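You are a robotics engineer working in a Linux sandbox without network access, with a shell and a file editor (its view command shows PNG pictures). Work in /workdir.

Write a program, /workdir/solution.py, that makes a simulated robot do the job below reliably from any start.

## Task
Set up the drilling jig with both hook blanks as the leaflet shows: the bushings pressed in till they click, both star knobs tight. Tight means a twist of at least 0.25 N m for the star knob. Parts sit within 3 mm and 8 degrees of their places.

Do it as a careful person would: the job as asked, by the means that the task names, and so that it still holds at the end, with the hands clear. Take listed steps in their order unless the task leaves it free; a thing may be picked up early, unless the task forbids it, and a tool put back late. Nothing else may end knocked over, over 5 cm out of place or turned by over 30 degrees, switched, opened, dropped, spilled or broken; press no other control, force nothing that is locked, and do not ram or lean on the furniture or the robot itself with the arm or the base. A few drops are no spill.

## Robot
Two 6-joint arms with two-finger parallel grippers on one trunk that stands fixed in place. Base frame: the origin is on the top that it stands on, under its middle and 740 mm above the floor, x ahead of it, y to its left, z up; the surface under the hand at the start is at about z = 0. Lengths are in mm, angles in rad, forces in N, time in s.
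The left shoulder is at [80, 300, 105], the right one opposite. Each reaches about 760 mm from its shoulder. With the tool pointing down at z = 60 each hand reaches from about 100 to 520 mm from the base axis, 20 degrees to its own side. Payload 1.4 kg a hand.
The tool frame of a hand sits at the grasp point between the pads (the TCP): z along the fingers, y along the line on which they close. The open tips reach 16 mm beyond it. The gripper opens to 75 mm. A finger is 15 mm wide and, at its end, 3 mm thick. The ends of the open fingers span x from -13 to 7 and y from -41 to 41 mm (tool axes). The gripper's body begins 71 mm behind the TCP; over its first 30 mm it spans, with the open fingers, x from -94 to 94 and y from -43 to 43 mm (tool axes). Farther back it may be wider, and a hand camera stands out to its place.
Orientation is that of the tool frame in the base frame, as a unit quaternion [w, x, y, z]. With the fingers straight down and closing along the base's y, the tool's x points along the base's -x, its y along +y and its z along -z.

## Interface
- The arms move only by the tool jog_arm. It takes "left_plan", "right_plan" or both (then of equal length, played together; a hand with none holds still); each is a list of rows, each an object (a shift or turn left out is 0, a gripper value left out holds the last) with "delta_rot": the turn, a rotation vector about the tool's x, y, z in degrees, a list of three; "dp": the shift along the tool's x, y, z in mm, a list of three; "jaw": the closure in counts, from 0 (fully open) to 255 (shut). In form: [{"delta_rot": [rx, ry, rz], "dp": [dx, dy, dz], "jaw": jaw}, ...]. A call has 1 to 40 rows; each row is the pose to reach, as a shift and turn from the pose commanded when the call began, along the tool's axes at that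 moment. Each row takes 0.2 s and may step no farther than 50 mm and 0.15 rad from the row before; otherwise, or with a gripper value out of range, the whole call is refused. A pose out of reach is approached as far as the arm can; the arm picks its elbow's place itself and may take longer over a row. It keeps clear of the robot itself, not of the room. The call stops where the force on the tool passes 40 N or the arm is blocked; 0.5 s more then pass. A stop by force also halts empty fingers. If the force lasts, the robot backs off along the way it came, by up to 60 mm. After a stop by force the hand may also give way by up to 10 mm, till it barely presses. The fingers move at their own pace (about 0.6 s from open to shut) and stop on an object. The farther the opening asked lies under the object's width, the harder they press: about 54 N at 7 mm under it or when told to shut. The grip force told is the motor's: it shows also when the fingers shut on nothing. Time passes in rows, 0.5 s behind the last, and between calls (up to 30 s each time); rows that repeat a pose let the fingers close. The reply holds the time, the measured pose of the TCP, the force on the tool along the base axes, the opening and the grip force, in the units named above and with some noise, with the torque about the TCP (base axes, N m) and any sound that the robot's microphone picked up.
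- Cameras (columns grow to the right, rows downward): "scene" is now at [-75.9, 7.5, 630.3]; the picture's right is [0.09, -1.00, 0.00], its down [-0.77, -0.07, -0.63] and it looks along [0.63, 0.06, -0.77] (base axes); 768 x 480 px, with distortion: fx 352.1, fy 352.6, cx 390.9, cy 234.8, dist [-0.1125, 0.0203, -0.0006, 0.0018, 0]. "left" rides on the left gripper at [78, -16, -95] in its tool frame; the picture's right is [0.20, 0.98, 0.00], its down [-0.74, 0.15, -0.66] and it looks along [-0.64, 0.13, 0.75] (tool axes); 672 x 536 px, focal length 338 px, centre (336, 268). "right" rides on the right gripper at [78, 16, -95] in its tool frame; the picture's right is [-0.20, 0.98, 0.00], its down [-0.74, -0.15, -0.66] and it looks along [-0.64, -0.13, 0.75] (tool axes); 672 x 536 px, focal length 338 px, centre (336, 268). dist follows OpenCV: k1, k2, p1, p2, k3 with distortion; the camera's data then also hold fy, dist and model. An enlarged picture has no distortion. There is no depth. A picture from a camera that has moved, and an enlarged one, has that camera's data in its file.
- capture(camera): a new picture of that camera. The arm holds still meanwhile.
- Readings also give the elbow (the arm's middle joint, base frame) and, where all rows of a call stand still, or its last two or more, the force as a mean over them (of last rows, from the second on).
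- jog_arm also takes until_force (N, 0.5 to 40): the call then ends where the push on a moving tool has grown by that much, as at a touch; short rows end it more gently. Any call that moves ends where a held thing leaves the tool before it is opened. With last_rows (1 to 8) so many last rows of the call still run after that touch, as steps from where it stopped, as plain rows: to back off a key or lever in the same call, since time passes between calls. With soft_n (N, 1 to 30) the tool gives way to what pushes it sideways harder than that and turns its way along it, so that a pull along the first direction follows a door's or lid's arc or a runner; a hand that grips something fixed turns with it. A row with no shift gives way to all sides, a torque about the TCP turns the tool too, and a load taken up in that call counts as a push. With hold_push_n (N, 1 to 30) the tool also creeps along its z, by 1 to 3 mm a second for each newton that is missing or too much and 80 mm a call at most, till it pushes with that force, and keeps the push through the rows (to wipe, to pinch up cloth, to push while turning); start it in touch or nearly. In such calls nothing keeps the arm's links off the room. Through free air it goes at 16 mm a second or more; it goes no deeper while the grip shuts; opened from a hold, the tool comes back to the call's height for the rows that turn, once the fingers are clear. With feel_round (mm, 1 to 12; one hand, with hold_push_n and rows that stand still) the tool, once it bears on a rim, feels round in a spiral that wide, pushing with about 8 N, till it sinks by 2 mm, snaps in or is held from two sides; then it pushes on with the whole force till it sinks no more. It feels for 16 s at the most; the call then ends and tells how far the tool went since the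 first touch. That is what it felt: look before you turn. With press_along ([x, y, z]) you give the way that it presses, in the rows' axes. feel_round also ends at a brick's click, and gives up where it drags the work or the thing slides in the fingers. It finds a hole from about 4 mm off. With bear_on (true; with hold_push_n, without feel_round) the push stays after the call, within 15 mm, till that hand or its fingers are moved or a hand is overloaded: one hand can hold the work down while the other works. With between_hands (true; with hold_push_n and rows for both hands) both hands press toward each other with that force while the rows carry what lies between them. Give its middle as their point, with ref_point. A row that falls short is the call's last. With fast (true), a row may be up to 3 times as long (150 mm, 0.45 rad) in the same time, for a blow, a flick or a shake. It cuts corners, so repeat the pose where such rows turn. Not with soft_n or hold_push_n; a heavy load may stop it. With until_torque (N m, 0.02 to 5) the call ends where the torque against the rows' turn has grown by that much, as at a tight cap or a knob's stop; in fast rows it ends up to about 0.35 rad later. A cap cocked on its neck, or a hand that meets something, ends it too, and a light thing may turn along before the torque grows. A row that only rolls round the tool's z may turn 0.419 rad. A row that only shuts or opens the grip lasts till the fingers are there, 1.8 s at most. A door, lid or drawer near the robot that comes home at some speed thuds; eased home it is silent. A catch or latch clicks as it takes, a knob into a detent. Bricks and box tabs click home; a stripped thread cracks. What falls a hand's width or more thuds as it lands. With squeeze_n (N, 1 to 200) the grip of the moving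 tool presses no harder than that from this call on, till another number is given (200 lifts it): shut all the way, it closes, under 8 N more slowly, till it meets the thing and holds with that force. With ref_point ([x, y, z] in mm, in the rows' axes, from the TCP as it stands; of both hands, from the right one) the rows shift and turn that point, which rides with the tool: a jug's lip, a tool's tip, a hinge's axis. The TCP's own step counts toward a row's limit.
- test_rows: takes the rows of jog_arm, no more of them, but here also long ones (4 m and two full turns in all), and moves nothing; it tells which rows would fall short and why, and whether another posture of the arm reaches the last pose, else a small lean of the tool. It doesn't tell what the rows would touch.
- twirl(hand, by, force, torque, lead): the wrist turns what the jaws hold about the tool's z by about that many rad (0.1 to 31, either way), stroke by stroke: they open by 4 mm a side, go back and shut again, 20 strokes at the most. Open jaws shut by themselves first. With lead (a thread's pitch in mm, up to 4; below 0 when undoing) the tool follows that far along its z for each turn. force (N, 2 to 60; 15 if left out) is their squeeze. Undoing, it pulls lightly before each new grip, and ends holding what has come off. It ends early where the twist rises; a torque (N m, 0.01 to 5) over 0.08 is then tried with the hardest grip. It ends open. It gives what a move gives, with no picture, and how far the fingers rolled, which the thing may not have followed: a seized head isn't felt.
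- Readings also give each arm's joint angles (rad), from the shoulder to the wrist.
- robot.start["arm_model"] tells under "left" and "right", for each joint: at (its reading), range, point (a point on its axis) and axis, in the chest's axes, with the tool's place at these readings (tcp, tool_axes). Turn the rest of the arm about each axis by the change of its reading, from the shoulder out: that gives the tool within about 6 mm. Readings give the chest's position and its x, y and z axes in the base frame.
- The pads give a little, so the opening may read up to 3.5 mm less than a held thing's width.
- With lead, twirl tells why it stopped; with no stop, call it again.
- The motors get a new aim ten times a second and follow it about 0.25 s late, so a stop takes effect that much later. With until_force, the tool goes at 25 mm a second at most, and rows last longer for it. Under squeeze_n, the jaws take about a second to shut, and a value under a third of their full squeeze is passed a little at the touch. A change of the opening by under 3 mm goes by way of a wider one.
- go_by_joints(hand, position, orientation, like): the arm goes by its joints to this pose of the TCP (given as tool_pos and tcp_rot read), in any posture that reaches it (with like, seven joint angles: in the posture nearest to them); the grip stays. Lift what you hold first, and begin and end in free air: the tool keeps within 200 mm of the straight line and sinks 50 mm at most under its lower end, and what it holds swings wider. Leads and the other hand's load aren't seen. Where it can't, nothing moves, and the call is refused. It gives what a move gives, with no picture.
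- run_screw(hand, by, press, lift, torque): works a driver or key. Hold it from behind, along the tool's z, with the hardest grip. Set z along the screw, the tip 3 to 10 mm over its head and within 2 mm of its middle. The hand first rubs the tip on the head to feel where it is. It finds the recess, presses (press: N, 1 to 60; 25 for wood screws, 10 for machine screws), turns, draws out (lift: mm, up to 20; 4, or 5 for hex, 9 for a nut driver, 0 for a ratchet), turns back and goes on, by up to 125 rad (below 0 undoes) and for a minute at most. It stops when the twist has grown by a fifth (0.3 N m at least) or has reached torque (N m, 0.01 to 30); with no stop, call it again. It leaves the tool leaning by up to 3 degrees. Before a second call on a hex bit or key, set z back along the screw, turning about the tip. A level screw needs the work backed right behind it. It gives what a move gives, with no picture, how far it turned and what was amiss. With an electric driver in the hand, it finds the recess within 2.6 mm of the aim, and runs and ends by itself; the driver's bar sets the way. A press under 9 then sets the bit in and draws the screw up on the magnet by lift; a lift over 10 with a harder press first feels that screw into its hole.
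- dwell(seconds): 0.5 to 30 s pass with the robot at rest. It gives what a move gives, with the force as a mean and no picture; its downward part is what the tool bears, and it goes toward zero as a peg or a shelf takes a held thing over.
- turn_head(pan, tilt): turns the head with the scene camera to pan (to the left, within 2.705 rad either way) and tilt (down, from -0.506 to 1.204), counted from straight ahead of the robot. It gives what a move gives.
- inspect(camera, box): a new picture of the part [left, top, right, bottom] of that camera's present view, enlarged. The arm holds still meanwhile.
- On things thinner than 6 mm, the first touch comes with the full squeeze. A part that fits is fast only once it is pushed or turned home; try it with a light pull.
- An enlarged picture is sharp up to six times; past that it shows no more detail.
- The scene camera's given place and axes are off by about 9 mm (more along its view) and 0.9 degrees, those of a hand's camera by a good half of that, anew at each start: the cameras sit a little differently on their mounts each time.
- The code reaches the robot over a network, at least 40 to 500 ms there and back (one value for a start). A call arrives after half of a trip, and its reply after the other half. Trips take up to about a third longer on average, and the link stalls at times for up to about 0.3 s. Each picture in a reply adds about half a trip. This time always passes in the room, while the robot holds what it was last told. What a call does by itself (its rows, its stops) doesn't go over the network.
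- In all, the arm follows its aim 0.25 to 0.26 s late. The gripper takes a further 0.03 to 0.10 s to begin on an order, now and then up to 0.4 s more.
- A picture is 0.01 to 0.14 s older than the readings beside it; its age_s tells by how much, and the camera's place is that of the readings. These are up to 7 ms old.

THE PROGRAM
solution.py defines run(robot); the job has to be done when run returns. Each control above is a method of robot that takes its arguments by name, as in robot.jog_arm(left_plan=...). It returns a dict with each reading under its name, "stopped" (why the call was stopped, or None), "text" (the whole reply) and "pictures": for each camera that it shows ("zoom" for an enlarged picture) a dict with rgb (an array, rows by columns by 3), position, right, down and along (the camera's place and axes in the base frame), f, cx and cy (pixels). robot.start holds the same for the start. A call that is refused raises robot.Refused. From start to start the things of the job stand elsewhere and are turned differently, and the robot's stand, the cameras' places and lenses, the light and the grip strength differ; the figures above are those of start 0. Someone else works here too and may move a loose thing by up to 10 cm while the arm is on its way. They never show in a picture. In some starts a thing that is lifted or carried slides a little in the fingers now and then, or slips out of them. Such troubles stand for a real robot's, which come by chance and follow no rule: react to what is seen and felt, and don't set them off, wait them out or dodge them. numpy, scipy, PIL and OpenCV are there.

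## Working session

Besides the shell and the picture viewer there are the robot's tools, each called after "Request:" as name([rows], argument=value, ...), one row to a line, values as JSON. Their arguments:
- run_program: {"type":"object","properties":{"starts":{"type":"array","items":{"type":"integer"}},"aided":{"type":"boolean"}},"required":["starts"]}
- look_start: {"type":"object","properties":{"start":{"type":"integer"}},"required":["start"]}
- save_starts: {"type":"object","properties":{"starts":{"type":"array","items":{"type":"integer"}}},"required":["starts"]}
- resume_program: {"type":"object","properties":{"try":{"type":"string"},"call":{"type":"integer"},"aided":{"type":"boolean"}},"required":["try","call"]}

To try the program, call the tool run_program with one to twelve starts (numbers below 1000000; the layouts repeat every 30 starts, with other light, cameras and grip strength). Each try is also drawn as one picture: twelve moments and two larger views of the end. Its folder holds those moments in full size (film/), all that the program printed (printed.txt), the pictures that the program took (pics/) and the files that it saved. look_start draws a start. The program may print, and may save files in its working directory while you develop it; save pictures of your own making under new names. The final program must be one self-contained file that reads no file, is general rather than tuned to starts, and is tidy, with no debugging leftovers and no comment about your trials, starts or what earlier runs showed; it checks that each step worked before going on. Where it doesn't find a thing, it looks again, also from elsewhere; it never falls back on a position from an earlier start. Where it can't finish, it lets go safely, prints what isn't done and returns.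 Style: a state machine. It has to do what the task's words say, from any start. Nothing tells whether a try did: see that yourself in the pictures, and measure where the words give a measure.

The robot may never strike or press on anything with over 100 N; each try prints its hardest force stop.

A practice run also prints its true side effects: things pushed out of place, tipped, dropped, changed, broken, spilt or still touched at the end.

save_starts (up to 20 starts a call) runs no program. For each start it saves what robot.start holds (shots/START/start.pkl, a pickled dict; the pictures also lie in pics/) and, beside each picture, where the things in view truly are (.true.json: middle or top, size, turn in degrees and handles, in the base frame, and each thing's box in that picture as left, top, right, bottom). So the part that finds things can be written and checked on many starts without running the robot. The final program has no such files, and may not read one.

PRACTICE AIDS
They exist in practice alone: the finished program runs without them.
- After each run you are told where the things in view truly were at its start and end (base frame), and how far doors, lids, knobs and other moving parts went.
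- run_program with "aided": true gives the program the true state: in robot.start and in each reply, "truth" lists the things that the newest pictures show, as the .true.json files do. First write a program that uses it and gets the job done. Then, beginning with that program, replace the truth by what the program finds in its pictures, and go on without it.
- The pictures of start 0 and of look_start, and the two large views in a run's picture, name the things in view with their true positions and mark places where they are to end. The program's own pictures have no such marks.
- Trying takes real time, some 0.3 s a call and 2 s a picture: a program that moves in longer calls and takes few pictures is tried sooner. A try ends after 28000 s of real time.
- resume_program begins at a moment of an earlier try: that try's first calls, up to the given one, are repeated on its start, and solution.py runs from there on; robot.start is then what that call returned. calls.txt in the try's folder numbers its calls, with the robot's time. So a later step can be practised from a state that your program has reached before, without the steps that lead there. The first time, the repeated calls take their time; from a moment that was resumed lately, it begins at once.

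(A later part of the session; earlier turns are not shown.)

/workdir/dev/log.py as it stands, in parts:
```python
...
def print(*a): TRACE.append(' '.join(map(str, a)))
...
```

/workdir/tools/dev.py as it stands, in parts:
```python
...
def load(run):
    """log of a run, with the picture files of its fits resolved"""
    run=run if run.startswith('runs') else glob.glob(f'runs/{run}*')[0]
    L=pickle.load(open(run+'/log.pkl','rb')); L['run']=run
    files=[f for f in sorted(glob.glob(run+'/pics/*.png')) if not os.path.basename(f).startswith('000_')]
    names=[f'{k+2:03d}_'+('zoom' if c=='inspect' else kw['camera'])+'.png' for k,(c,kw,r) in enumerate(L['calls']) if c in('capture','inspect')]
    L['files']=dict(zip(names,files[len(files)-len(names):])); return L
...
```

```bash
cd /workdir; cat src/j_job.py; cat dev/log.py
```

```text
# ---------------------------------------------------------------------------
# The job
# ---------------------------------------------------------------------------

State = enum.Enum('State', 'ORIENT SURVEY CHOOSE SEARCH EXAMINE APPROACH GRASP CARRY SET_DOWN INSERT '
                           'CHECK PRESS RUN_DOWN TIGHTEN RECOVER GIVE_UP FINISH END')

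PATIENCE = 14       # how often a state may come up within one step of the leaflet
HEAD_POSES = ((0.0, 0.86), (0.2, 0.8), (-0.2, 0.8), (0.0, 0.95))
SPIRALS = ((3.0, 3), (3.8, 4), (4.6, 5), (5.6, 6))     # radius and rounds
ASTRAY = 7.0        # a part this far beside its seat is aimed anew
TIGHT_TWIST = 0.55  # as read, which leaves room for the joints' friction in the reading


def vantage(arm, bearing, radius, height, spin):
    """A posture with the fingers down, given from the arm's pedestal."""
    foot = pose(arm.model.site[:3, 3] * (1, 1, 0))
    return arm.above(foot @ turn(Z, bearing) @ shift(radius, 0, height) @ turn(Z, spin) @ turn(Y, 180 * DEG), 0)


def screwed(knob, angle):
    """The displacement of a knob that is turned down its stud by an angle, or by each of many."""
    spin = turn(Z, -angle)
    spin[..., Z, 3] = -LEAD * angle
    return pose(knob[:3, 3]) @ spin @ pose(-knob[:3, 3])


class Job:
    def __init__(self, robot):
        self.link, self.world = Link(robot), World()
        self.arms = [Arm(self.link, 'left', 1), Arm(self.link, 'right', -1)]
        self.sight = Sight(self.link, self.world, self.arms)
        self.seat = self.part = self.planner = self.transfer = self.arm = None
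        self.oriented = False
        self.hovers = 0     # how often the grip has been changed on the way to a part
        self.visits = Counter()

    def run(self, state=State.ORIENT):
        while state is not State.END:
            self.visits[state] += 1
            if self.visits[state] > PATIENCE:
                state = State.GIVE_UP
            try:
                state = getattr(self, state.name.lower())()
            except Trouble as trouble:
                print(f'{state.name.lower()}: {trouble}')
                self.note_mishap(state)
                state = State.RECOVER

    # States

    def orient(self):
        """Find the board and the leaflet, and learn the errors of each arm."""
        for arm in self.arms:
            arm.follow([PARKED], jaw=FULL_OPENING)
        self.sight.locate_board(*HEAD_POSES[(self.visits[State.ORIENT] - 1) % len(HEAD_POSES)])
        for arm in self.arms:
            outward = self.world.things['base'].pose[:3, 3] - arm.model.site[:3, 3]
            for spin in (40 * DEG, -40 * DEG):
                arm.travel(vantage(arm, math.atan2(outward[Y], outward[X]), 240, 150, spin * arm.side), self.world.terrain())
                if not arm.model.sightings:
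                    self.sight.locate_fingers(arm)
                self.sight.look(arm)
            if not arm.model.sightings:
                raise Trouble(f'the {arm.name} camera does not show the board')
            self.park(arm)
        self.oriented = True
        return State.SURVEY

    def survey(self):
        """Look over the whole table for the loose parts."""
        self.use(None)
        self.sight.survey()
        return State.CHOOSE

    def choose(self):
        """Take the next seat of the leaflet, and a loose part and a grip for it.

        A pop is the sound of a bushing that leaves its catch, so the bushings then come up again.
        """
        if self.link.pops:
            self.link.pops = 0
            for seat in self.world.seats:
                if seat.kind is BUSHING:
                    seat.done = seat.fast = False
        self.seat = next((seat for seat in self.world.seats if not seat.done), None)
        if not self.seat:
            return State.TIGHTEN
        if self.seat.part:
            return State.RUN_DOWN if self.seat.kind is KNOB else State.PRESS
        parts = self.world.loose(self.seat.kind)
        if not parts:
            return State.SEARCH
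        if self.part not in parts:
            self.part = max(parts, key=lambda part: part.pose[Y, 3])
        self.planner = Planner(self.world, self.arms, self.part, self.seat)
        self.transfer, self.hovers = self.planner.transfer(), 0
        return State.APPROACH if self.transfer else State.EXAMINE

    def search(self):
        """Look with the hands' cameras where the scene camera cannot see."""
        kind = self.seat.kind
        for radius, spins, bearings in ((190, (75, -75), (-35, 35)), (330, (0,), (-70, -35, 0, 35, 70))):
            for arm in self.arms[::-1]:
                self.use(arm)
                for bearing, spin in itertools.product(bearings, spins):
                    with contextlib.suppress(NoWay):
                        arm.travel(vantage(arm, bearing * DEG, radius, 190, spin * DEG), self.world.terrain())
                        self.sight.take_stock([self.sight.look(arm)], kind, arm)
                    if self.world.loose(kind):
                        return State.CHOOSE
        print(f'No {kind.name} is to be seen.')
        return State.SURVEY if self.visits[State.SEARCH] < 3 else State.GIVE_UP

    def examine(self):
        """Look closely, each time from another side, at a part for which no grip has been found."""
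        arm, tool = self.planner.pointing(self.part.pose[:3, 3], 110, FULL_OPENING, range(-45, 46, 15))
        arm.mishaps.append(tool)
        self.use(arm).travel(arm.solve(tool), self.world.terrain(), FULL_OPENING)
        self.sight.locate(arm, self.part)
        return State.CHOOSE

    def approach(self):
        """Hover over the part and locate it closely; the best grip may then be another."""
        part, earlier = self.part, self.transfer
        arm = self.use(earlier.arm)
        arm.travel(arm.above(earlier.pick, part.kind.clearance(part.pose) + 35), self.world.terrain(), earlier.opening)
        self.sight.locate(arm, part)
        self.hovers += 1
        self.transfer = self.planner.transfer(earlier, 2 * self.hovers ** 2)
        if not self.transfer:
            return State.EXAMINE
        distance, angle = gap(self.transfer.pick, earlier.pick)
        same = self.transfer.arm is arm and self.transfer.opening == earlier.opening
        return State.GRASP if same and distance < 20 and angle < 25 * DEG else State.APPROACH

    def grasp(self):
        """Go down to the part, shut the fingers on it and lift it."""
        arm, part, grip = self.arm, self.part, self.transfer.grip
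        rise, on_part = part.kind.clearance(part.pose), inv(part.pose) @ self.transfer.pick
        arm.glide(withdrawn(self.transfer.pick, rise))
        slant = 0.2 if np.abs(part.pose[Z, :3]).max() > 0.9999 else 2
        if not self.sight.refit(arm, self.sight.close_up(arm, part), part, (2, 2, 0.3 + slant / 3, slant, slant, 2)):
            return State.APPROACH
        pick = part.pose @ on_part
        arm.settle(withdrawn(pick, rise), 3)
        if arm.glide(pick, pace=8, may_touch=True, until_force=14) and gap(arm.tool, pick)[0] > 4:
            raise Trouble(f'the fingers met something on their way to the {part.kind.name}')
        arm.settle(pick, 1.5)
        arm.set_jaw(0)
        if not self.grips_part():
            raise Trouble(f'the fingers shut to {arm.width:.1f} mm on the {part.kind.name}')
        arm.held, arm.hold = part, turn(Z, self.transfer.skew) @ inv(arm.tool) @ part.pose
        arm.rise(rise, pace=12)
        self.sight.check_hold(arm)
        return State.CARRY

    def carry(self):
        """Bring the part over its seat, or over the place where it is to be put down."""
        arm, final = self.arm, self.transfer.final
        goal = self.over_seat(self.seat.entry + 6) if final else shift(z=15) @ self.transfer.put
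        arm.travel(arm.above(goal, 8), self.world.terrain(without=self.part))
        arm.glide(goal, pace=10)
        return State.INSERT if final else State.SET_DOWN

    def set_down(self):
        """Put the part on the ground, to be taken up with another grip."""
        arm, part = self.arm, self.part
        self.sight.look(arm)
        self.sight.check_hold(arm)
        drop = self.planner.terrain.room(apply(part.pose, part.kind.shape.vertices), 0, 0)
        arm.glide(shift(z=-drop) @ arm.tool, pace=5, may_touch=True, until_force=8)
        self.let_go()
        return State.CHOOSE

    def insert(self):
        """Feel the part into the mouth of its seat, and push it down."""
        arm, seat, part = self.arm, self.seat, self.part
        clicks = self.link.clicks
        self.aim()
        if not (self.find_mouth() and self.slide_down()):
            arm.rise(max(seat.entry - self.misfit(part.pose)[1], 0) + 8, pace=6)
            if self.visits[State.INSERT] % 4 == 0:
                raise Trouble(f'the {seat.name} does not go in from this grip')
            return State.INSERT
        if part.kind is BUSHING:
            seat.fast = self.click_home(clicks, (10,))
        if part.kind is KNOB:
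            self.start_thread()
        self.let_go()
        return State.CHECK

    def check(self):
        """See whether the part sits in its seat."""
        arm, seat, part = self.arm, self.seat, self.part
        rest = seat.let_go if part.kind is KNOB else 0
        left_at, goal = part.pose, shift(z=rest) @ part.kind.nearest_twin(self.world.seat_pose(seat), part.pose)
        part.pose = goal
        view = self.sight.look(arm)
        self.locate_jig(view)
        # A blank's outline tells little of its height, but one that is too high would seem to lie aside.
        doubt = (2, 2, 0.3, 0.5, 0.5, 2) if part.kind is BLANK else (1.5, 1.5, 2.5, 2, 2, 2)
        seen = self.sight.refit(arm, view if part.kind.long else self.sight.close_up(arm, part), part, doubt)
        aside, above = self.misfit(part.pose)
        if not seat.fast and (not seen or aside > 3 or above > rest + (7 if part.kind is BUSHING else 3)):
            print(f'The {seat.name} is not in its place yet.')
            part.pose = part.pose if seen else left_at
            self.sight.locate(arm, part)
            return State.CHOOSE
        part.pose = pose((*part.pose[:2, 3], goal[Z, 3])) @ turn(Z, heading(part.pose))
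        seat.part = part
        # A bushing that stays flush under the fingertips' push has clicked unheard.
        presses = self.visits[State.PRESS]
        if part.kind is KNOB or part.kind is BUSHING and not seat.fast and not (presses and above < min(presses, 2.5)):
            return State.CHOOSE
        return self.step_done()

    def press(self):
        """Push a bushing home with the shut fingertips."""
        seat, part = self.seat, self.seat.part
        self.part, self.planner = part, Planner(self.world, self.arms, part, seat)
        arm, tool = self.planner.pointing(part.pose[:3, 3] + UP * part.kind.size[Z] / 2, TIP, 0, range(-24, 25, 8))
        tool = tool @ shift(-1)
        self.use(arm).travel(arm.above(tool, 25), self.world.terrain(), 0)
        self.sight.look(arm)
        arm.glide(shift(z=6) @ tool, pace=8)
        arm.settle(shift(z=6) @ tool, 1)
        clicks = self.link.clicks
        seat.fast = self.click_home(clicks, (4, 10, 18, 28))
        arm.rise(30, pace=10)
        arm.set_jaw(FULL_OPENING / 2)
        seat.part = None
        return State.CHECK

    def run_down(self):
        """Screw a knob down to just over the bar, which would tip if only one knob bore on it."""
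        self.wind(self.seat, self.height_of(self.seat) - 0.9)
        return self.step_done() if self.height_of(self.seat) < 3.5 else State.RUN_DOWN

    def tighten(self):
        """Tighten the knobs in turn, till neither gives any more."""
        knobs = [seat for seat in self.world.seats[::-1] if seat.kind is KNOB]
        self.seat = next((seat for seat in knobs if not seat.fast), None)
        if not self.seat:
            return State.FINISH
        angle, tight = self.wind(self.seat, max(self.height_of(self.seat), 0) + 2.5, home=True)
        if angle > 0.6:
            for seat in knobs:
                seat.fast = False
        self.seat.fast = tight and self.height_of(self.seat) < 2.5
        return State.CHOOSE

    def recover(self):
        """Get the hand clear, put down what it holds, and look at the table anew."""
        if not self.oriented:
            return State.ORIENT
        arm = self.arm
        if arm and arm.held and self.grips_part():
            buried = -self.planner.terrain.room(apply(self.part.pose, self.part.kind.bulk), 2, 8)
            arm.rise(max(buried, 0), pace=8)
            self.transfer = self.planner.way_out(self.transfer)
            return State.CARRY
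        if arm and arm.held:
            self.world.remove(arm.held)
            arm.held = None
        if arm:
            arm.set_jaw(min(max(arm.width + 12, 30), FULL_OPENING), may_touch=True)
            if arm.tool[Z, 3] < 110:
                arm.rise(25, pace=8, may_touch=True)
        return State.SURVEY

    def give_up(self):
        """Lower what is held till it touches, let go and draw back."""
        arm = self.arm
        with contextlib.suppress(Trouble):
            if arm and arm.held:
                arm.glide(shift(z=-arm.held.kind.lowest(arm.held.pose)) @ arm.tool, pace=5, may_touch=True, until_force=10)
        with contextlib.suppress(Trouble):
            if arm and arm.held:
                self.let_go()
        return State.FINISH

    def finish(self):
        """Take the hands clear and report."""
        with contextlib.suppress(Trouble):
            self.use(None)
        undone = [f'the {seat.name} is not ' + ('in place' if not seat.part else 'tight' if seat.kind is KNOB else 'pressed home')
                  for seat in self.world.seats if not seat.done or seat.kind is KNOB and not seat.fast]
        print(f'Not done: {"; ".join(undone)}.' if undone else 'The jig is set up.')
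        return State.END

    # Parts of the states

    def step_done(self):
        self.seat.done = True
        for record in (self.visits, self.sight.phantoms, *(arm.mishaps for arm in self.arms)):
            record.clear()
        return State.CHOOSE

    def note_mishap(self, state):
        """Make the next try differ from the one that failed."""
        if self.transfer and state in (State.APPROACH, State.GRASP):
            self.transfer.arm.mishaps.append(self.transfer.pick)
        elif state in (State.CARRY, State.SET_DOWN, State.INSERT) and self.grips_part():
            self.arm.mishaps.append(self.transfer.put)

    def park(self, arm):
        if np.abs(arm.joints - PARKED).max() > 0.1:
            arm.travel(PARKED, self.world.terrain(), jaw=FULL_OPENING)

    def use(self, arm):
        """Only one arm works at a time."""
        for other in self.arms:
            if other is not arm:
                self.park(other)
        self.arm = arm
        return arm

    def grips_part(self):
        return -5.5 < self.arm.width - self.transfer.grip.pinch.width < 3

    def let_go(self):
        arm, part = self.arm, self.part
        arm.held = None
        arm.set_jaw(self.transfer.opening)
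        arm.rise(part.kind.clearance(part.pose), pace=10)
        arm.follow([arm.above(arm.tool, 20)])

    def over_seat(self, height):
        """The tool's pose that holds the part so high over its seat."""
        goal = self.part.kind.nearest_twin(self.world.seat_pose(self.seat), self.transfer.put @ self.arm.hold)
        return shift(z=height) @ goal @ inv(self.arm.hold)

    def misfit(self, T):
        """By how much a pose of the part lies, at most, beside and over its seat."""
        kind = self.part.kind
        miss = apply(T, kind.bulk) - apply(kind.nearest_twin(self.world.seat_pose(self.seat), T), kind.bulk)
        return norm(miss[:, :2], axis=1).max(), miss[:, Z].max()

    def height_of(self, seat):
        return (seat.part.pose - self.world.seat_pose(seat))[Z, 3]

    def locate_jig(self, view):
        """The jig has some play in its cleats, and each part in the jig."""
        world, sideways = self.world, (0.7, 0.7, 0.02, 0.01, 0.01, 0.3)
        self.sight.refit(self.arm, view, world.things['base'], sideways, riders=world.seated())
        if self.seat.host != 'base':
            self.sight.refit(self.arm, view, world.host(self.seat), sideways)

    def aim(self):
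        """Steer the part close over its seat."""
        arm, seat = self.arm, self.seat
        for _ in range(3):
            arm.jog(arm.spiral(arm.tool, *SPIRALS[0]), may_touch=True)
            self.locate_jig(self.sight.look(arm))
            self.sight.check_hold(arm)
            goal = self.over_seat(seat.entry + 5)
            distance, angle = gap(goal, arm.tool)
            if distance < 5 and angle * self.part.kind.radius < 3:
                break
            arm.glide(goal, pace=8)

    def find_mouth(self):
        """Circle on the rim with a light touch, aiming anew after each spiral. Tells whether the part has entered."""
        arm, seat = self.arm, self.seat
        centre = self.over_seat(seat.entry + 1.5)
        for spiral in SPIRALS:
            arm.press(1.5, arm.spiral(centre, *spiral))
            borne = self.sight.borne_pose(arm)
            aside, above = self.misfit(borne)
            if aside > ASTRAY or above < seat.entry - 2.4:
                return aside <= ASTRAY
            move = self.part.kind.nearest_twin(self.world.seat_pose(seat), borne) @ inv(borne)
            middle = borne[:3, 3]
            centre = about(middle, UP * heading(move), (apply(move, middle) - middle) * (1, 1, 0)) @ arm.tool
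        return False

    def slide_down(self):
        """Push the part on, wriggling it past whatever it catches on. Tells whether it is near its place."""
        arm, seat, stalls, stalled = self.arm, self.seat, 0, False
        while stalls < 3:
            height, swing = arm.tool[Z, 3], (2 + stalls) * DEG if seat.kind.long else 0
            arm.press(1.5 if stalled else 4, arm.spiral(arm.tool, 2 + 1.5 * stalls, 2 + stalls, swing))
            stalled = height - arm.tool[Z, 3] < 1.5
            stalls += stalled
            if self.misfit(self.part.pose)[1] < seat.let_go + 2.5 + 2 * stalls:
                break
        aside, above = self.misfit(self.sight.borne_pose(arm))
        return aside < ASTRAY and above < min(seat.entry - 2.4, seat.let_go + 8)

    def click_home(self, clicks, forces):
        """Press ever harder till one more click is heard, then ease off. Tells whether it was heard."""
        arm = self.arm
        for force in forces:
            if self.link.clicks == clicks:
                arm.press(force, [arm.joints] * 6)
        arm.press(1.5, [arm.joints] * 5)
        return self.link.clicks > clicks

    def start_thread(self):
        """Give the held knob its first turn, as far as the wrist allows."""
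        arm = self.arm
        postures = arm.solve(screwed(self.part.pose, np.arange(1, 13) * STROKE_STEP) @ arm.tool)
        arm.jog(postures[np.cumprod(arm.slack(postures) > 0.06) > 0], may_touch=True, until_torque=0.35)

    def wind(self, seat, depth, home=False):
        """Screw a knob down by a depth, or till it resists. Tells how far it turned, and if it was turned home."""
        knob, terrain = seat.part, self.world.terrain(without=seat.part)
        arm, stroke = plan_stroke(sorted(self.arms, key=lambda arm: arm is not self.arm), terrain, knob.pose)
        self.use(arm).travel(arm.above(knob.pose @ stroke[0], 35), self.world.terrain(), KNOB_OPENING)
        self.locate_jig(self.sight.look(arm))
        knob.pose = pose((*self.world.seat_pose(seat)[:2, 3], knob.pose[Z, 3]), knob.pose[:3, :3])
        arm.glide(knob.pose @ stroke[0], pace=8)
        step = STROKE_STEP / 2 if home else STROKE_STEP
        wanted, turned, ended = depth / LEAD, 0.0, False
        for _ in range(40):
            arm.set_jaw(0)
            if not 30 < arm.width < 44:
                raise Trouble(f'the fingers shut to {arm.width:.1f} mm on the {seat.name}')
            angles = np.arange(0, min((len(stroke) - 2) * STROKE_STEP, wanted - turned) + step, step)
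            tools = screwed(knob.pose, angles) @ arm.tool
            if arm.jog(arm.solve(tools[1:]), may_touch=True, until_torque=0.4):
                ended = not home or self.strain_knob(knob)
            angle = angles[np.argmin(gap(tools, arm.tool)[1])]
            knob.pose, turned = shift(z=-LEAD * angle) @ knob.pose, turned + angle
            arm.set_jaw(KNOB_OPENING, may_touch=True)
            if ended or turned > wanted - step:
                break
            arm.jog(arm.solve(knob.pose @ stroke[:round(angle / STROKE_STEP) + 1:2])[::-1], fast=True)
        arm.rise(35, pace=12)
        self.sight.look(arm)
        if not self.sight.refit(arm, self.sight.close_up(arm, knob), knob, (0.7, 0.7, 2, 0.1, 0.1, 8), spins=KNOB.spins):
            raise Trouble(f'the {seat.name} is not seen on its stud')
        return turned, ended

    def strain_knob(self, knob):
        """Turn on by small steps, reading the twist at rest. Tells whether it has become tight."""
        arm = self.arm
        for _ in range(10):
            posture = arm.solve(screwed(knob.pose, 0.03) @ arm.tool)
            if arm.twist > TIGHT_TWIST or arm.slack(posture) < 0.02:
                break
            arm.jog([posture], may_touch=True)
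        return arm.twist > TIGHT_TWIST


def run(robot):
    Job(robot).run()
# ---- development only: logging
import pickle, time, traceback
np.set_printoptions(precision=2, suppress=True, linewidth=200)
LOG = {'calls': [], 'fits': [], 'states': []}
SHAPES = {id(v): k for k, v in dict(TABLE=TABLE, BOARD=BOARD, FITTINGS=FITTINGS, BASE=BASE, LEAFLET=LEAFLET, POST=POST, PEDESTAL=PEDESTAL, FOOT=FOOT, PALM=PALM).items()}
SHAPES.update({id(v): f'FINGERS[{k}]' for k, v in FINGERS.items()}); SHAPES.update({id(v): f'LIMBS[{k}]' for k, v in enumerate(LIMBS)})
for _n in ('PLATE', 'BLANK', 'BAR', 'BUSHING', 'KNOB'):
    SHAPES[id(eval(_n))] = _n; SHAPES[id(eval(_n).shape)] = _n + '.shape'
    SHAPES.update({id(g): f'{_n}.grips[{k}]' for k, g in enumerate(eval(_n).grips)})
NOW = {'job': None, 'truth': None}
VERBOSE = True
say, TRACE = print, []
def print(*a): TRACE.append(' '.join(map(str, a)))
_call = Link.call
def call(self, control, **kw):
    reply = _call(self, control, **kw)
    n = len(LOG['calls']) + 1
    for name, p in reply.get('pictures', {}).items(): p['file'] = f'{n + 1:03d}_{name}.png'
    if reply.get('truth'): NOW['truth'] = reply['truth']
    LOG['calls'].append((control, kw, {k: v for k, v in reply.items() if k not in ('pictures', 'truth')}))
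    if control not in ('capture', 'inspect', 'turn_head') and VERBOSE:
        h = kw.get('hand') or ('left' if 'left_plan' in kw else 'right'); arm = NOW['job'].arms[h == 'right']
        rows = kw.get(h + '_plan', [])
        extra = [l for l in reply['text'].split('\n') if not l.startswith(('time:', 'left_', 'right_', 'chest', 'head', 'left joints', 'right joints', 'truth'))]
        print(f"    #{n} t{reply['time']:.1f} {control[:5]} {h[0]} n{len(rows)}", {k: v for k, v in kw.items() if 'plan' not in k and k != 'press_along'} or '', 'tool', arm.tool[:3, 3], 'F', reply[h + '_wrist_force'], 'Tz', reply[h + '_torque'][2], 'w', arm.width, reply[h + '_grasp_force'], reply['stopped'] or '', ' | '.join(extra)[:400])
    return reply
Link.call = call
_view = View.__init__
def view_init(self, picture, T):
    _view(self, picture, T); self.meta = {k: v for k, v in picture.items() if k != 'rgb'}
View.__init__ = view_init
def packed(bodies): return {n: (SHAPES.get(id(s)), T.copy()) for n, (s, T) in bodies.items()}
_align = align
def align(views, bodies, names, pivot, sigma, axes=np.eye(3), riders=(), **kw):
    t = time.process_time(); fit = _align(views, bodies, names, pivot, sigma, axes, riders, **kw)
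    LOG['fits'].append(dict(views=[(v.meta, v.pose.copy()) for v in views], bodies=packed(bodies), names=list(names), pivot=np.array(pivot, float), sigma=np.array(sigma, float), axes=axes.copy(), riders=list(riders), move=fit.move, support=fit.support, count=fit.count))
    if VERBOSE and names[0] not in ('part', 'leaflet'): print(f"      fit{len(LOG['fits']) - 1} {views[0].meta.get('file')} {names[0]} sup {fit.support:.2f} n{fit.count}", (apply(fit.move, pivot) - pivot) @ axes, rot_vector(fit.move) @ axes / DEG, f'{time.process_time() - t:.1f}s')
    return fit
def freeze(o, seen):
    if isinstance(o, Link): return ('@', 'LINK')
    if isinstance(o, (Planner, Terrain)): return None
    if isinstance(o, Counter): return ('@', 'Counter()')
    if isinstance(o, View): return ('@view', o.meta, o.pose.copy(), o.rgb.shape)
    if isinstance(o, State): return ('@', 'State.' + o.name)
    if isinstance(o, (Shape, Kind, Grip)): return ('@', SHAPES[id(o)])
    if isinstance(o, (list, tuple)): return type(o)(freeze(x, seen) for x in o)
    if isinstance(o, dict): return {k: freeze(v, seen) for k, v in o.items()}
    if hasattr(o, '__dict__'):
        if id(o) in seen: return ('@ref', seen[id(o)])
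        seen[id(o)] = len(seen)
        return ('@obj', type(o).__name__, seen[id(o)], freeze(o.__dict__, seen))
    return o
def thaw(o, seen, link):
    if isinstance(o, tuple) and o and isinstance(o[0], str) and o[0].startswith('@'):
        if o[0] == '@': return link if o[1] == 'LINK' else eval(o[1])
        if o[0] == '@view': return View({**o[1], 'rgb': np.zeros(o[3])}, o[2])
        if o[0] == '@ref': return seen[o[1]]
        x = seen[o[2]] = object.__new__(eval(o[1])); x.__dict__.update(thaw(o[3], seen, link)); return x
    if isinstance(o, (list, tuple)): return type(o)(thaw(x, seen, link) for x in o)
    if isinstance(o, dict): return {k: thaw(v, seen, link) for k, v in o.items()}
    return o
def logged(state):
    inner = getattr(Job, state.name.lower())
    def method(self):
        n = len(LOG['calls']); tr = self.transfer
        LOG['states'].append((n, state.name, freeze(self, {}), {k: v for k, v in self.link.readings.items() if k not in ('pictures', 'truth', 'arm_model')}))
        print(f"== [{len(LOG['states']) - 1}] call {n} t{self.link.readings['time']:.0f} {state.name}", self.seat.name if self.seat else '', f'{tr.arm.name} lean {math.degrees(math.atan2(-tr.pick[2, 0], -tr.pick[2, 2])):.0f} skew {tr.skew / DEG:.0f} pinch {tr.grip.pinch.centre} {tr.grip.pinch.axis} final {tr.final}' if tr and state.name in ('APPROACH', 'GRASP') else '')
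        return inner(self)
    setattr(Job, state.name.lower(), method)
for _s in State:
    if _s is not State.END: logged(_s)
_finds = Finder.finds
def finds(self, *a):
    t = time.process_time(); out = _finds(self, *a)
    LOG.setdefault('finds', []).append(dict(view=(self.view.meta, self.view.pose.copy()), kind=SHAPES[id(self.kind)], bodies=packed(self.bodies), args=a, out=[(f.pose, f.score) for f in out]))
    print(f"      find{len(LOG['finds']) - 1} {self.view.meta.get('file')} {self.kind.name} {time.process_time() - t:.1f}s", *(f"| {f.score:.2f} {f.pose[:3, 3].round(1)} t{math.degrees(math.acos(np.clip(f.pose[2, 2], -1, 1))):.0f} y{heading(f.pose) / DEG:.0f}" for f in out if f.score > .15))
    return out
Finder.finds = finds
_misfit = Job.misfit
def misfit(self, T):
    out = _misfit(self, T); print('   misfit', np.round(out, 1)); return out
Job.misfit = misfit
_wind = Job.wind
def wind(self, seat, depth, **kw):
    z = seat.part.pose[2, 3]; out = _wind(self, seat, depth, **kw); print(' knob', seat.name, round(out[0], 2), out[1], 'counted', round(z - LEAD * out[0], 2), 'seen', seat.part.pose[:3, 3]); return out
Job.wind = wind
RESUME = None
def run(robot):
    NOW['truth'] = robot.start.get('truth')
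    job, state = Job(robot), State.ORIENT
    if RESUME:
        import base64, zlib
        n, name, frozen, readings = pickle.loads(zlib.decompress(base64.b64decode(RESUME)))
        link = job.link; link.readings = {**readings, **robot.start}
        fresh = job; job = thaw(frozen, {}, link); state = State[name]
        for a, b in [(job, fresh), (job.sight, fresh.sight), (job.world, fresh.world), *zip(job.arms, fresh.arms), *zip(job.world.seats, fresh.world.seats)]:
            for k, v in b.__dict__.items(): a.__dict__.setdefault(k, v)
        if job.part and job.seat and job.part.name in job.world.things: job.planner = Planner(job.world, job.arms, job.part, job.seat)
    NOW['job'] = job
    try:
        job.run(state)
    except Exception:
        say(traceback.format_exc()[-600:]); print(traceback.format_exc())
    finally:
        for arm in job.arms: print(arm.name, 'errors', arm.model.errors[:3], arm.model.errors[3:] / DEG, 'mount', arm.mount[:3, 3])
        LOG['world'] = packed(job.world.bodies())
        pickle.dump(LOG, open('log.pkl', 'wb')); open('trace.txt', 'w').write('\n'.join(TRACE) + '\n')
        say(' / '.join(t[:110] for t in TRACE if not t.startswith((' ', '==', 'left errors', 'right errors')))[-700:])
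```

```bash
cd /workdir; cat tools/fake.py tools/plantest.py tools/state.py tools/sub.py tools/build.py tools/dev.py; ls runs | tail -30; ls dev tools
```

```text
# offline logic test: python tools/fake.py LAYOUT [slip]   (no physics, ideal arms)
import glob,sys,json,os
exec(''.join(open(f).read() for f in sorted(glob.glob('/workdir/src/*.py'))+['/workdir/dev/log.py']))
NAMED={'red nest plate':PLATE,'guide bar':BAR,'hook blank':BLANK,'drill bushing':BUSHING,'star knob':KNOB}
class Fake:
    class Refused(Exception): pass
    def __init__(s,n,events=()):
        tr=json.load(open(f'/workdir/shots/{n}/pics/000_scene.true.json'))['things']; s.w=World(); s.events=dict(events); s.n=0; s.t=0
        b=np.array([o for o in tr if 'board' in o['name']][0]['centre'])*[1,1,0]; s.B=shift(*-b); s.rng=np.random.default_rng(n)
        seen=list(tr)
        for cam in('left','right'):
            for o in json.load(open(f'/workdir/shots/{n}/pics/000_{cam}.true.json'))['things']:
                if all(o['centre']!=p['centre'] for p in seen): seen.append(o)
        for r in glob.glob(f'/workdir/runs/01[02]_start{n}/log.pkl'): seen=pickle.load(open(r,'rb'))['truth']
        s.w.add('post',POST,s.B)
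        for side in BOTH: s.w.add(f'p{side}',PEDESTAL,s.B@shift(60,300*side,105)); s.w.add(f'f{side}',FOOT,s.B@shift(60,300*side,105))
        for o in seen:
            if 'leaflet' in o['name']: s.w.add('leaflet',LEAFLET,pose((o['centre']-b)*[1,1,0])@turn(Z,(o['yaw']+90)*DEG)@shift(-95))
        ter=s.w.terrain()
        for o in seen:
            if o['name'] in NAMED:
                k=NAMED[o['name']]; T=pose(o['centre']-b)@turn(Z,o['yaw']*DEG)@turn(X,o['tilt']*DEG if k.round or o['tilt']>45 else 0)
                s.w.add_part(k,shift(z=-ter.room(apply(T,k.shape.points),-2,0))@T)
        s.tool={h:s.B@shift(399,300*side,130)@turn(Y,180*DEG) for h,side in(('left',1),('right',-1))}; s.width={'left':75.,'right':75.}; s.held={}; s.tq=0
        s.mount={h:Arm(None,h,side).mount for h,side in(('left',1),('right',-1))}; s.head=(0,.86); s.start=s.reply()
    def reply(s,**kw):
        r={'time':s.t,'stopped':None,'text':''}
        for h,T in s.tool.items():
            T=inv(s.B)@T; r.update({h+'_tool_pos':T[:3,3].tolist(),h+'_tcp_rot':np.roll(Rotation.from_matrix(T[:3,:3]).as_quat(),1).tolist(),h+'_gripper_width':round(s.width[h],1),h+'_wrist_force':[0,0,0],h+'_torque':[0,0,round(s.tq,2)],h+'_grasp_force':0})
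        return {**r,**kw}
    def turn_head(s,pan,tilt): s.head=(pan,tilt); return s.reply()
    def capture(s,camera): return {'pictures':{camera:s.shot(camera,None)},'text':'','stopped':None}
    def inspect(s,camera,box): return {'pictures':{'zoom':s.shot(camera,box)},'text':'','stopped':None}
    def shot(s,cam,box):
        W,H,f=(768,480,352) if cam=='scene' else (672,536,338); cx,cy=W/2,H/2; bodies=s.w.bodies()
        if cam=='scene': T=s.B@shift(-76,7,630)@turn(Z,s.head[0])@turn(Y,s.head[1])@pose((0,0,0),np.array([[0,0,1],[-1,0,0],[0,-1,0.]]))
        else:
            T=s.tool[cam]@s.mount[cam]; side=1 if cam=='left' else -1
            bodies.update({f'f{k}':(FINGERS[k,k==side],s.tool[cam]@shift(y=k*s.width[cam]/2)) for k in BOTH})
        if box: z=W/(box[2]-box[0]); f*=z; cx=(cx-box[0])*z; cy=(cy-box[1])*z
        p=dict(rgb=np.zeros((H,W,3)),f=f,cx=cx,cy=cy); v=View(p,T); d=Drawing(v,bodies)
        n=d.planes@T[:3,:3].T; n/=-norm(n,axis=1)[:,None]-1e-12; tone=COLOURS[d.materials,:3].copy(); tone[:,0]+=0.35*(n@np.array([-.3,.3,.9])-.8)
        rgb=np.exp(tone@inv(TONE).T)[d.face]-8; Tb=inv(s.B)@T
        return {**p,'rgb':np.clip(cv2.GaussianBlur(rgb,(0,0),.7)+s.rng.normal(size=rgb.shape)*2,0,255).astype(np.uint8),'position':Tb[:3,3],'right':Tb[:3,0],'down':Tb[:3,1],'along':Tb[:3,2]}
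    def seat_of(s,part):
        for seat in s.w.seats:
            if seat.kind is part.kind and (seat.host=='base' or any(o.name==seat.host and o.part for o in s.w.seats)):
                G=s.w.seat_pose(seat)
                if norm((G-part.pose)[:2,3])<1.6 and part.pose[2,3]<G[2,3]+seat.entry+8 and part.pose[2,2]>.98: return seat,G
        return None,None
    def jog_arm(s,left_plan=None,right_plan=None,hold_push_n=None,until_torque=None,fast=False,**kw):
        h='left' if left_plan else 'right'; rows=left_plan or right_plan; T0=s.tool[h]; out={}; s.n+=1; s.t+=.2*len(rows)+.5; side=1 if h=='left' else -1
        Ts=[T0@pose(r['dp'],rot_matrix(np.array(r['delta_rot'])*DEG)) for r in rows]; assert 0<len(rows)<=40
        d,a=gap(np.array([T0,*Ts[:-1]]),np.array(Ts))
        if d.max()>50*(3 if fast else 1) or a.max()>.15*(3 if fast else 1): raise s.Refused(f'row too long {d.max()} {a.max()}')
        ev=s.events.get(s.n)
        if 'jaw' in rows[0]:
            want=75*(1-rows[0]['jaw']/255)
            if h in s.held and want>s.width[h]+2:
                p,_=s.held.pop(h); seat,G=s.seat_of(p); s.tq=0
                if seat: seat.part=p; p.pose=shift(z=min(p.pose[2,3]-G[2,3],7.3) if p.kind is KNOB else 0)@p.kind.nearest_twin(G,p.pose)
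                else: s.settle(p)
            if h not in s.held:
                for p in s.w.things.values():
                    if p.kind and want<s.width[h]:
                        P=apply(inv(T0)@p.pose,p.shape.points); P=P[(np.abs(P[:,0]+2)<9)&(P[:,2]<16)&(P[:,2]>-10)&(np.abs(P[:,1])<s.width[h]/2+1)]
                        if len(P) and np.ptp(P[:,1])>want+1:
                            s.held[h]=(p,shift(y=-(P[:,1].max()+P[:,1].min())/2)@inv(T0)@p.pose); want=np.ptp(P[:,1])-1
                s.width[h]=want
        for T in Ts:
            q=joints_for(side,inv(s.B@shift(60,300*side,105))@T)
            if np.minimum(q-LOWER,UPPER-q).min()<-.02: out['text']='out of reach'; break
            prev=s.tool[h]; s.tool[h]=T
            if h in s.held:
                p,hold=s.held[h]; on=any(x.part is p for x in s.w.seats) and p.kind is KNOB
                if on:
                    ang=rot_vector(T@inv(prev))[2]; p.pose=shift(z=ang*1.25/2/math.pi)@p.pose@turn(Z,ang)
                    if p.pose[2,3]<70.5:
                        s.tq+=-ang*9 if not until_torque else .2; p.pose[2,3]=70.5
                        if until_torque: out['stopped']='torque'; break
                else:
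                    p.pose=T@hold
                    for x in s.w.seats:
                        if x.part is p: x.part=None
        if h in s.held and hold_push_n:
            p,hold=s.held[h]; seat,G=s.seat_of(p)
            if seat and s.rng.random()<.7: dz=G[2,3]+seat.let_go-p.pose[2,3]; out['heard']='snap' if hold_push_n>20 and s.rng.random()<.5 else None
            else: dz=-s.w.terrain(p).room(apply(p.pose,p.shape.points),0,0)-1
            s.tool[h]=shift(z=dz)@s.tool[h]; p.pose=s.tool[h]@hold
        elif hold_push_n:
            s.tool[h]=shift(z=-6*(hold_push_n<10))@s.tool[h]; out['heard']='snap' if hold_push_n>20 else None
        if h in s.held and len(rows)>6 and not hold_push_n and not until_torque and s.events.get('slip',0)>s.rng.random():
            p,_=s.held.pop(h); s.width[h]=0; p.pose=shift(-60,-50)@p.pose; s.settle(p); out['stopped']='the held thing left the tool'
        return s.reply(**out)
    def settle(s,p):
        for ax in ([Z] if p.kind.round else [Y,Z]):
            t=turn_onto(p.pose[:3,ax],UP*np.sign(p.pose[2,ax]))
            if norm(t)<.5: p.pose=about(p.pose[:3,3],t)@p.pose
        p.pose=shift(z=-s.w.terrain(p).room(apply(p.pose,p.shape.points),-2,0))@p.pose
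if __name__=='__main__':
    os.makedirs(f'/tmp/fake{sys.argv[1]}',exist_ok=True); os.chdir(f'/tmp/fake{sys.argv[1]}'); t=time.time()
    r=Fake(int(sys.argv[1]),{'slip':float(sys.argv[2])} if len(sys.argv)>2 else {}); run(r)
    say(f'sim {r.t:.0f}s real {time.time()-t:.0f}s pictures',sum(c[0] in('capture','inspect') for c in LOG['calls']),[s.name for s in r.w.seats if not s.part])
exec(open('/workdir/tools/fake.py').read().split("if __name__")[0])
def setup(n):
    r=Fake(n); link=Link(r); arms=[Arm(link,'left',1),Arm(link,'right',-1)]
    for a in arms: a.model.site=r.B@a.stand
    return r,arms
def lean(T): return math.degrees(math.acos(np.clip(-T[2,2],-1,1)))
def chain(r,arms,part,seat):
    out=[]; T0=part.pose
    for k in range(5):
        P=Planner(r.w,arms,part,seat); t=P.transfer()
        if not t: out.append('NONE'); break
        out.append(f'{t.arm.name[0]} w{t.grip.pinch.width} s{t.skew/DEG:.0f} lean {lean(t.pick):.0f}>{lean(t.put):.0f}')
        if t.final: break
        part.pose=t.put@inv(t.grip.tool)
        part.pose=t.put@inv(t.pick)@part.pose if False else part.pose; r.settle(part); out[-1]+=f' at {part.pose[:2,3].round()} t{math.degrees(math.acos(np.clip(part.pose[2,2],-1,1))):.0f}'
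    part.pose=T0; return out
if __name__=='__main__':
  for n in map(int,sys.argv[1:]):
    r,arms=setup(n); w=r.w
    for seat in w.seats:
        parts=w.loose(seat.kind)
        if not parts: say(n,seat.name,'no part'); continue
        part=max(parts,key=lambda p:p.pose[1,3]); t=time.time(); c=chain(r,arms,part,seat)
        if len(c)>1 or 'NONE' in c or c[0].split()[2]!='s0': say(n,seat.name,part.pose[:3,3].round(),f't{math.degrees(math.acos(np.clip(part.pose[2,2],-1,1))):.0f}',c,f'{time.time()-t:.1f}s')
        part.pose=w.seat_pose(seat); seat.part=part
# exec it; job=at('016_start0',33) -> the Job as it stood at that state (no robot)
import glob,sys,json,os
exec(''.join(open(f).read() for f in sorted(glob.glob('/workdir/src/*.py'))+['/workdir/dev/log.py']))
class NoRobot:
    Refused=RuntimeError
    start={}
def at(run,k):
    L=pickle.load(open(glob.glob(f'/workdir/runs/{run}*')[0]+'/log.pkl','rb'))
    n,name,frozen,readings=L['states'][k]
    fresh=Job(NoRobot()); link=fresh.link; link.readings=dict(readings); job=thaw(frozen,{},link)
    for a,b in [(job,fresh),(job.sight,fresh.sight),(job.world,fresh.world),*zip(job.arms,fresh.arms),*zip(job.world.seats,fresh.world.seats)]:
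        for k,v in b.__dict__.items(): a.__dict__.setdefault(k,v)
    NOW['job']=job
    return job
def sub(p,*pairs):
    p='/workdir/'+p; s=open(p).read()
    for a,b in pairs:
        assert a in s,(p,a)
        s=s.replace(a,b)
    open(p,'w').write(s)
import glob,sys
src=''.join(open(f).read() for f in sorted(glob.glob('/workdir/src/*.py'))).rstrip()+'\n'
extra=''.join('\n\n'+open(f).read() for f in sys.argv[1:])
open('/workdir/solution.py','w').write(src+extra)
compile(src+extra,'solution.py','exec')
print(len(src.split('\n')),'lines')
import pickle, glob, json, os, sys, time
exec(''.join(open(f).read() for f in sorted(glob.glob('/workdir/src/*.py'))))
np.set_printoptions(precision=2,suppress=True,linewidth=170)
def qpose(p,q): return pose(p,Rotation.from_quat(np.roll(q,-1)).as_matrix())
def overlay(view,bodies,names,out=None,sc=1):
    d=Drawing(view,bodies); e=Edges(d,bodies,names,2)
    im=cv2.resize(np.clip(view.rgb[...,::-1],0,255).astype(np.uint8),None,fx=sc,fy=sc,interpolation=cv2.INTER_CUBIC)
    for (u,v),o in zip(e.uv,e.outline): cv2.circle(im,(int(((u+.5)*sc-.5)*16),int(((v+.5)*sc-.5)*16)),10,(255,0,255) if o else (0,255,255),-1,cv2.LINE_AA,4)
    if out: cv2.imwrite(out,im)
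    return im
def grid(ims,cols,out,sc=1):
    ims=[cv2.resize(i,None,fx=sc,fy=sc,interpolation=cv2.INTER_AREA) for i in ims]
    H=max(i.shape[0] for i in ims);W=max(i.shape[1] for i in ims); M=np.zeros(((len(ims)+cols-1)//cols*H,cols*W,3),np.uint8)
    for k,i in enumerate(ims): M[k//cols*H:k//cols*H+i.shape[0],k%cols*W:k%cols*W+i.shape[1]]=i
    cv2.imwrite(out,M)
NAMED={'red nest plate':PLATE,'guide bar':BAR,'hook blank':BLANK,'drill bushing':BUSHING,'star knob':KNOB}
def truth(s): return json.load(open(f'shots/{s%30}/pics/000_scene.true.json'))['things']
class FakeRobot:
    Refused=RuntimeError
    def __init__(s,n): s.start=pickle.load(open(f'shots/{n}/start.pkl','rb'))
def load(run):
    """log of a run, with the picture files of its fits resolved"""
    run=run if run.startswith('runs') else glob.glob(f'runs/{run}*')[0]
    L=pickle.load(open(run+'/log.pkl','rb')); L['run']=run
    files=[f for f in sorted(glob.glob(run+'/pics/*.png')) if not os.path.basename(f).startswith('000_')]
    names=[f'{k+2:03d}_'+('zoom' if c=='inspect' else kw['camera'])+'.png' for k,(c,kw,r) in enumerate(L['calls']) if c in('capture','inspect')]
    L['files']=dict(zip(names,files[len(files)-len(names):])); return L
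def view_of(L,meta,T): return View({**meta,'rgb':cv2.imread(L['files'][meta['file']])[...,::-1]},T.copy())
def unpacked(b): return {n:(eval(s),T) for n,(s,T) in b.items()}
def fit_args(L,k):
    f=L['fits'][k]; return [view_of(L,*v) for v in f['views']],unpacked(f['bodies']),f['names'],f['pivot'],f['sigma'],f['axes'],f['riders']
def fit_picture(L,k,sc=1):
    f=L['fits'][k]; views,bodies,names,*_=fit_args(L,k)
    moved={n:(s,f['move']@T if n in names or n in f['riders'] else T) for n,(s,T) in bodies.items()}
    im=overlay(views[0],moved,names,sc=sc); cv2.putText(im,f"{k} {names[0]} {f['support']:.2f}",(5,20),0,.6,(0,0,255),2); return im
018_start16
018_start2
018_start4
018_start8
018_start9
020_start1
020_start10
020_start13
020_start14
020_start16
020_start18
020_start19
020_start2
020_start3
020_start5
020_start6
020_start7
021_start0
021_start2
021_start4
021_start8
022_start0
022_start1
022_start2
022_start3
022_start4
022_start8
023_start7
024_start8
x019_start14
dev:
aided.py
log.py
selfmap.py
side.py
x_data.py
x_ins.py
x_knob.py

tools:
P.json
Q.json
att.py
build.py
bundle.pkl
bundle.py
dev.py
fake.py
finds.py
fingerfit.py
fits.py
geom.py
kincheck.py
kinfit.py
kinfit2.py
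labels.txt
mont.py
palette.py
pics.py
plantest.py
refit.py
resume.py
resurvey.py
selfdata.py
state.py
sub.py
summ.py
survey.py
tr.sh
twist.py
```

```bash
cd /workdir; cat tools/selfdata.py; cat dev/side.py | head -60; ls runs/022* | head
```

```text
exec(open('/workdir/tools/dev.py').read())
import re
B=[];F=[];cnt=Counter()
for r in sorted(glob.glob('runs/022*/map.pkl')):
    for qs,jaw,text in pickle.load(open(r,'rb')):
        if 'every row' in text: cnt['free']+=1; F+= [(q,jaw) for q in qs[::3]]+[(qs[-1],jaw)]; continue
        m=re.search(r'\(row (\d+): ([^;]*); short by ([\d.]+) mm and ([\d.]+)',text)
        if not m: cnt['?']+=1; continue
        row,why,short=int(m[1]),m[2],float(m[3])
        if row<=10: cnt['early '+why[:20]]+=1; continue
        k=row-10
        F+=[(q,jaw) for q in qs[:k][::-1][::3]]
        cnt[why[:20]]+=1
        if 'body' in why and short<=6 and float(m[4])<.02: f=min(short/5,1); B.append((qs[k]*(1-f)+qs[k-1]*f,jaw,short))
print(cnt,len(B),len(F))
qb=np.array([b[0] for b in B]); jb=np.array([b[1] for b in B]); qf=np.array([f[0] for f in F]); jf=np.array([f[1] for f in F])
arm=Arm(None,'left',1)
import pickle
def run(robot):
    job=Job(robot); link=job.link; left,arm=job.arms; out=[]
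    left.follow([PARKED]); arm.follow([PARKED])
    link.call('turn_head',pan=0,tilt=.75)
    for q in ([.95,.25,1.55,1.34,90*DEG,0],[.95,.25,1.55,1.34,90*DEG,90*DEG],[.95,.25,1.55,-.2,90*DEG,0],[.95,.25,1.55,-.2,20*DEG,0]):
        arm.follow([np.array(q)])
        p=link.enlarge('scene',(150,30,630,330)); out.append((p,arm.joints))
    pickle.dump(out,open('side.pkl','wb'))
runs/022_start0:
calls.txt
film
film.png
map.pkl
pics
printed.txt
solution.py

runs/022_start1:
```

```bash
cd /workdir; python - <<'E'
import pickle,glob,re,collections
seen=collections.Counter(); ex={}
for r in sorted(glob.glob('runs/022*/map.pkl')):
    for qs,jaw,text in pickle.load(open(r,'rb')):
        k=re.sub(r'[-\d.]+','#',text)[:260]
        k=re.sub(r'(#, )+','#, ',k)
        seen[k]+=1; ex[k]=text
for k,n in seen.most_common(14): print(n,ex[k][:700].replace('\n',' // '),'\n')
E
cat dev/selfmap.py; grep -l "blocked" runs/02*/trace.txt; grep -h "blocked" runs/02*/trace.txt | cut -c1-420 | head
```

```text
1739 every row is in reach 

458 left hand would fall short: row 24, 25, 26, 27, 28 (row 24: the arm would meet the robot's body; short by 6.0 mm and 0.0 rad; no clear posture reaches the last pose from here; it does with the tool turned by [-0.454, 0.209, -0.14] rad about the base axes) 

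382 left hand would fall short: row 17, 18, 19, 20, 21, 22, 23, 24, 25, 26 (row 17: the arm would meet the robot's body; short by 3.0 mm and 0.0 rad; no clear posture reaches the last pose from here) 

284 left hand would fall short: row 7, 8, 9, 10, 11, 12, 13, 14, 15, 16, 17, 18, 19, 20, 21, 22, 23, 24, 25, 26, 27, 28 (row 7: the arm would meet the robot's body; short by 10.0 mm and 0.035 rad; another posture of the arm reaches the last pose) 

130 left hand would fall short: row 5, 6, 7, 8, 9, 10, 11, 12, 13, 14, 15, 16, 17, 18, 19, 20, 21, 22, 23, 24, 25, 26, 27, 28 (row 5: joint 4 at its end (1 is at the shoulder); short by 134.0 mm and 4.677 rad; another posture of the arm reaches the last pose) 

82 left hand would fall short: row 6 (row 6: joint 4 at its end (1 is at the shoulder); short by 120.0 mm and 4.887 rad; another posture of the arm reaches the last pose) 

66 left hand would fall short: row 28 (row 28: the arm would meet the robot's body; short by 5.0 mm and 0.0 rad; no clear posture reaches the last pose from here; it does with the tool turned by [-0.175, 0.14, 0.122] rad about the base axes) 

35 left hand would fall short: row 7, 8, 9, 10, 11, 12, 13, 14, 15, 16, 17, 18, 19, 20, 21, 22, 23, 24, 25, 26, 27, 28 (row 7: the arm would meet the robot's body; short by 53.0 mm and 0.262 rad; no clear posture reaches the last pose from here; it does with the tool turned by [0.262, -0.035, 0.0] rad about the base axes) 

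33 left hand would fall short: row 6, 7, 8, 9, 10, 11, 12, 13, 14, 15, 16, 17, 18, 19, 20, 21, 22, 23, 24, 25, 26, 27, 28 (row 6: the arm would meet the robot's body; short by 36.0 mm and 0.087 rad; no clear posture reaches the last pose from here; it does with the tool turned by [0.489, 0.175, -0.035] rad about the base axes) 

32 left hand would fall short: row 6, 15, 16, 17, 18, 19, 20, 21 (row 6: joint 4 at its end (1 is at the shoulder); short by 123.0 mm and 4.747 rad; no clear posture reaches the last pose from here; it does with the tool turned by [0.332, -0.279, 0.297] rad about the base axes) 

30 left hand would fall short: row 9 (row 9: the arm would meet the robot's body; short by 48.0 mm and 4.346 rad; another posture of the arm reaches the last pose) 

28 left hand would fall short: row 6, 17, 18, 19, 20, 21, 22, 23, 24, 25, 26, 27, 28 (row 6: joint 4 at its end (1 is at the shoulder); short by 119.0 mm and 4.835 rad; no clear posture reaches the last pose from here) 

20 left hand would fall short: row 14, 15, 16, 17, 18, 19, 20, 21, 22, 23, 24, 25, 26, 27, 28 (row 14: the arm would meet the robot's body; short by 7.0 mm and 0.0 rad; no clear posture reaches the last pose from here; it does with the tool turned by [0.279, 0.436, 0.07] rad about the base axes) 

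17 left hand would fall short: row 7, 8, 9, 10, 11, 12, 13, 14, 15, 16, 17, 18, 19, 20, 21, 22, 23, 24, 25 (row 7: the arm would meet the robot's body; short by 54.0 mm and 0.227 rad; no clear posture reaches the last pose from here; it does with the tool turned by [0.122, -0.192, -0.14] rad about the base axes) 

import pickle, time
def run(robot):
    link=Link(robot); arm=Arm(link,'left',1); rng=np.random.default_rng(int(abs(robot.start['left_tool_pos'][0])*10+abs(robot.start['right_tool_pos'][1])*1000)); out=[]
    def rows(Ts):
        S=inv(arm.reading)@Ts
        return [{'dp':T[:3,3].tolist(),'delta_rot':(rot_vector(T)/DEG).tolist()} for T in S]
    def line(q0,q1,n): return links(1,np.linspace(q0,q1,n+1)[1:])[-1]
    t0=time.time()
    while len(out)<700 and time.time()-t0<360:
        b=rng.uniform(-170,110)*DEG if rng.random()<.5 else rng.uniform(-150,-30)*DEG
        r=rng.uniform(50,330); z=rng.uniform(5,90) if rng.random()<.7 else rng.uniform(5,260)
        T=shift(60,300)@turn(Z,b)@shift(r,0,z)@pose((0,0,0),rot_matrix(rng.normal(size=3)*(.38,.38,0)))@turn(Z,rng.uniform(-2.1,2.1))@turn(Y,180*DEG)
        if arm.slack(arm.model.joints(T))<.03: continue
        room=arm.body_room(arm.model.joints(T))
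        if room<-25 or room>70: continue
        d=UP if rng.random()<.5 else np.array([math.cos(b),math.sin(b),0])+rng.normal(size=3)*.5+UP*.5
        d=d/norm(d); Ts=np.array([pose(d*s)@T for s in np.arange(90,-1,-5)]); qs=arm.model.joints(Ts)
        ok=np.cumprod((arm.slack(qs)>.02)[::-1])[::-1]>0
        Ts,qs=Ts[ok],qs[ok]
        if len(Ts)<8 or arm.body_room(qs[0])<8: continue
        far=np.array([qs[0][0],-0.35,1.45,1.2,90*DEG,qs[0][5]]); up=np.array([0,-0.35,1.45,1.2,90*DEG,0])
        plan=rows(np.concatenate([line(arm.joints,up,1),line(up,far,5),line(far,qs[0],4),links(1,qs[1:])[-1]]))
        jaw=int(rng.choice([0,255])); plan[0]['jaw']=jaw
        try: text=robot.test_rows(left_plan=plan)['text']
        except robot.Refused as e: text='REFUSED '+str(e)
        out.append((qs,jaw,text))
        if len(out)<2: print(text[:200])
    pickle.dump(out,open('map.pkl','wb')); print(len(out),time.time()-t0)
runs/020_start16/trace.txt
    #2 t10.3 jog_a r n21  tool [ 286.9 -300.4  707.2] F [-0.1, 0.6, -0.8] Tz 0.01 w 75.0 0.1 stopped in row 21 (right hand): the arm was blocked; the commanded pose is now the measured one stops so far: 1 | stopped in row 21 (right hand): the arm was blocked; the commanded pose is now the measured one
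orient: the right arm was stopped: stopped in row 21 (right hand): the arm was blocked; the commanded pose is now the measured one
    #428 t891.7 jog_a r n22  tool [-126.36 -246.63  735.11] F [-0.2, 1.3, -0.7] Tz -0.04 w 75.0 0.0 stopped in row 22 (right hand): the arm was blocked; the commanded pose is now the measured one stops so far: 2 | stopped in row 22 (right hand): the arm was blocked; the commanded pose is now the measured one
tighten: the right arm was stopped: stopped in row 22 (right hand): the arm was blocked; the commanded pose is now the measured one
    #429 t893.2 jog_a r n1  tool [-126.36 -246.71  735.11] F [-0.1, 0.0, -0.2] Tz -0.02 w 75.0 0.0 stopped in row 1 (right hand): the arm was blocked; the commanded pose is now the measured one stops so far: 3 | stopped in row 1 (right hand): the arm was blocked; the commanded pose is now the measured one
    #465 t967.1 jog_a r n2  tool [-125.1  -245.09  737.8 ] F [-0.1, -0.5, -1.6] Tz 0.02 w 75.0 0.1 stopped in row 2 (right hand): the arm was blocked; the commanded pose is now the measured one stops so far: 4 | stopped in row 2 (right hand): the arm was blocked; the commanded pose is now the measured one
```

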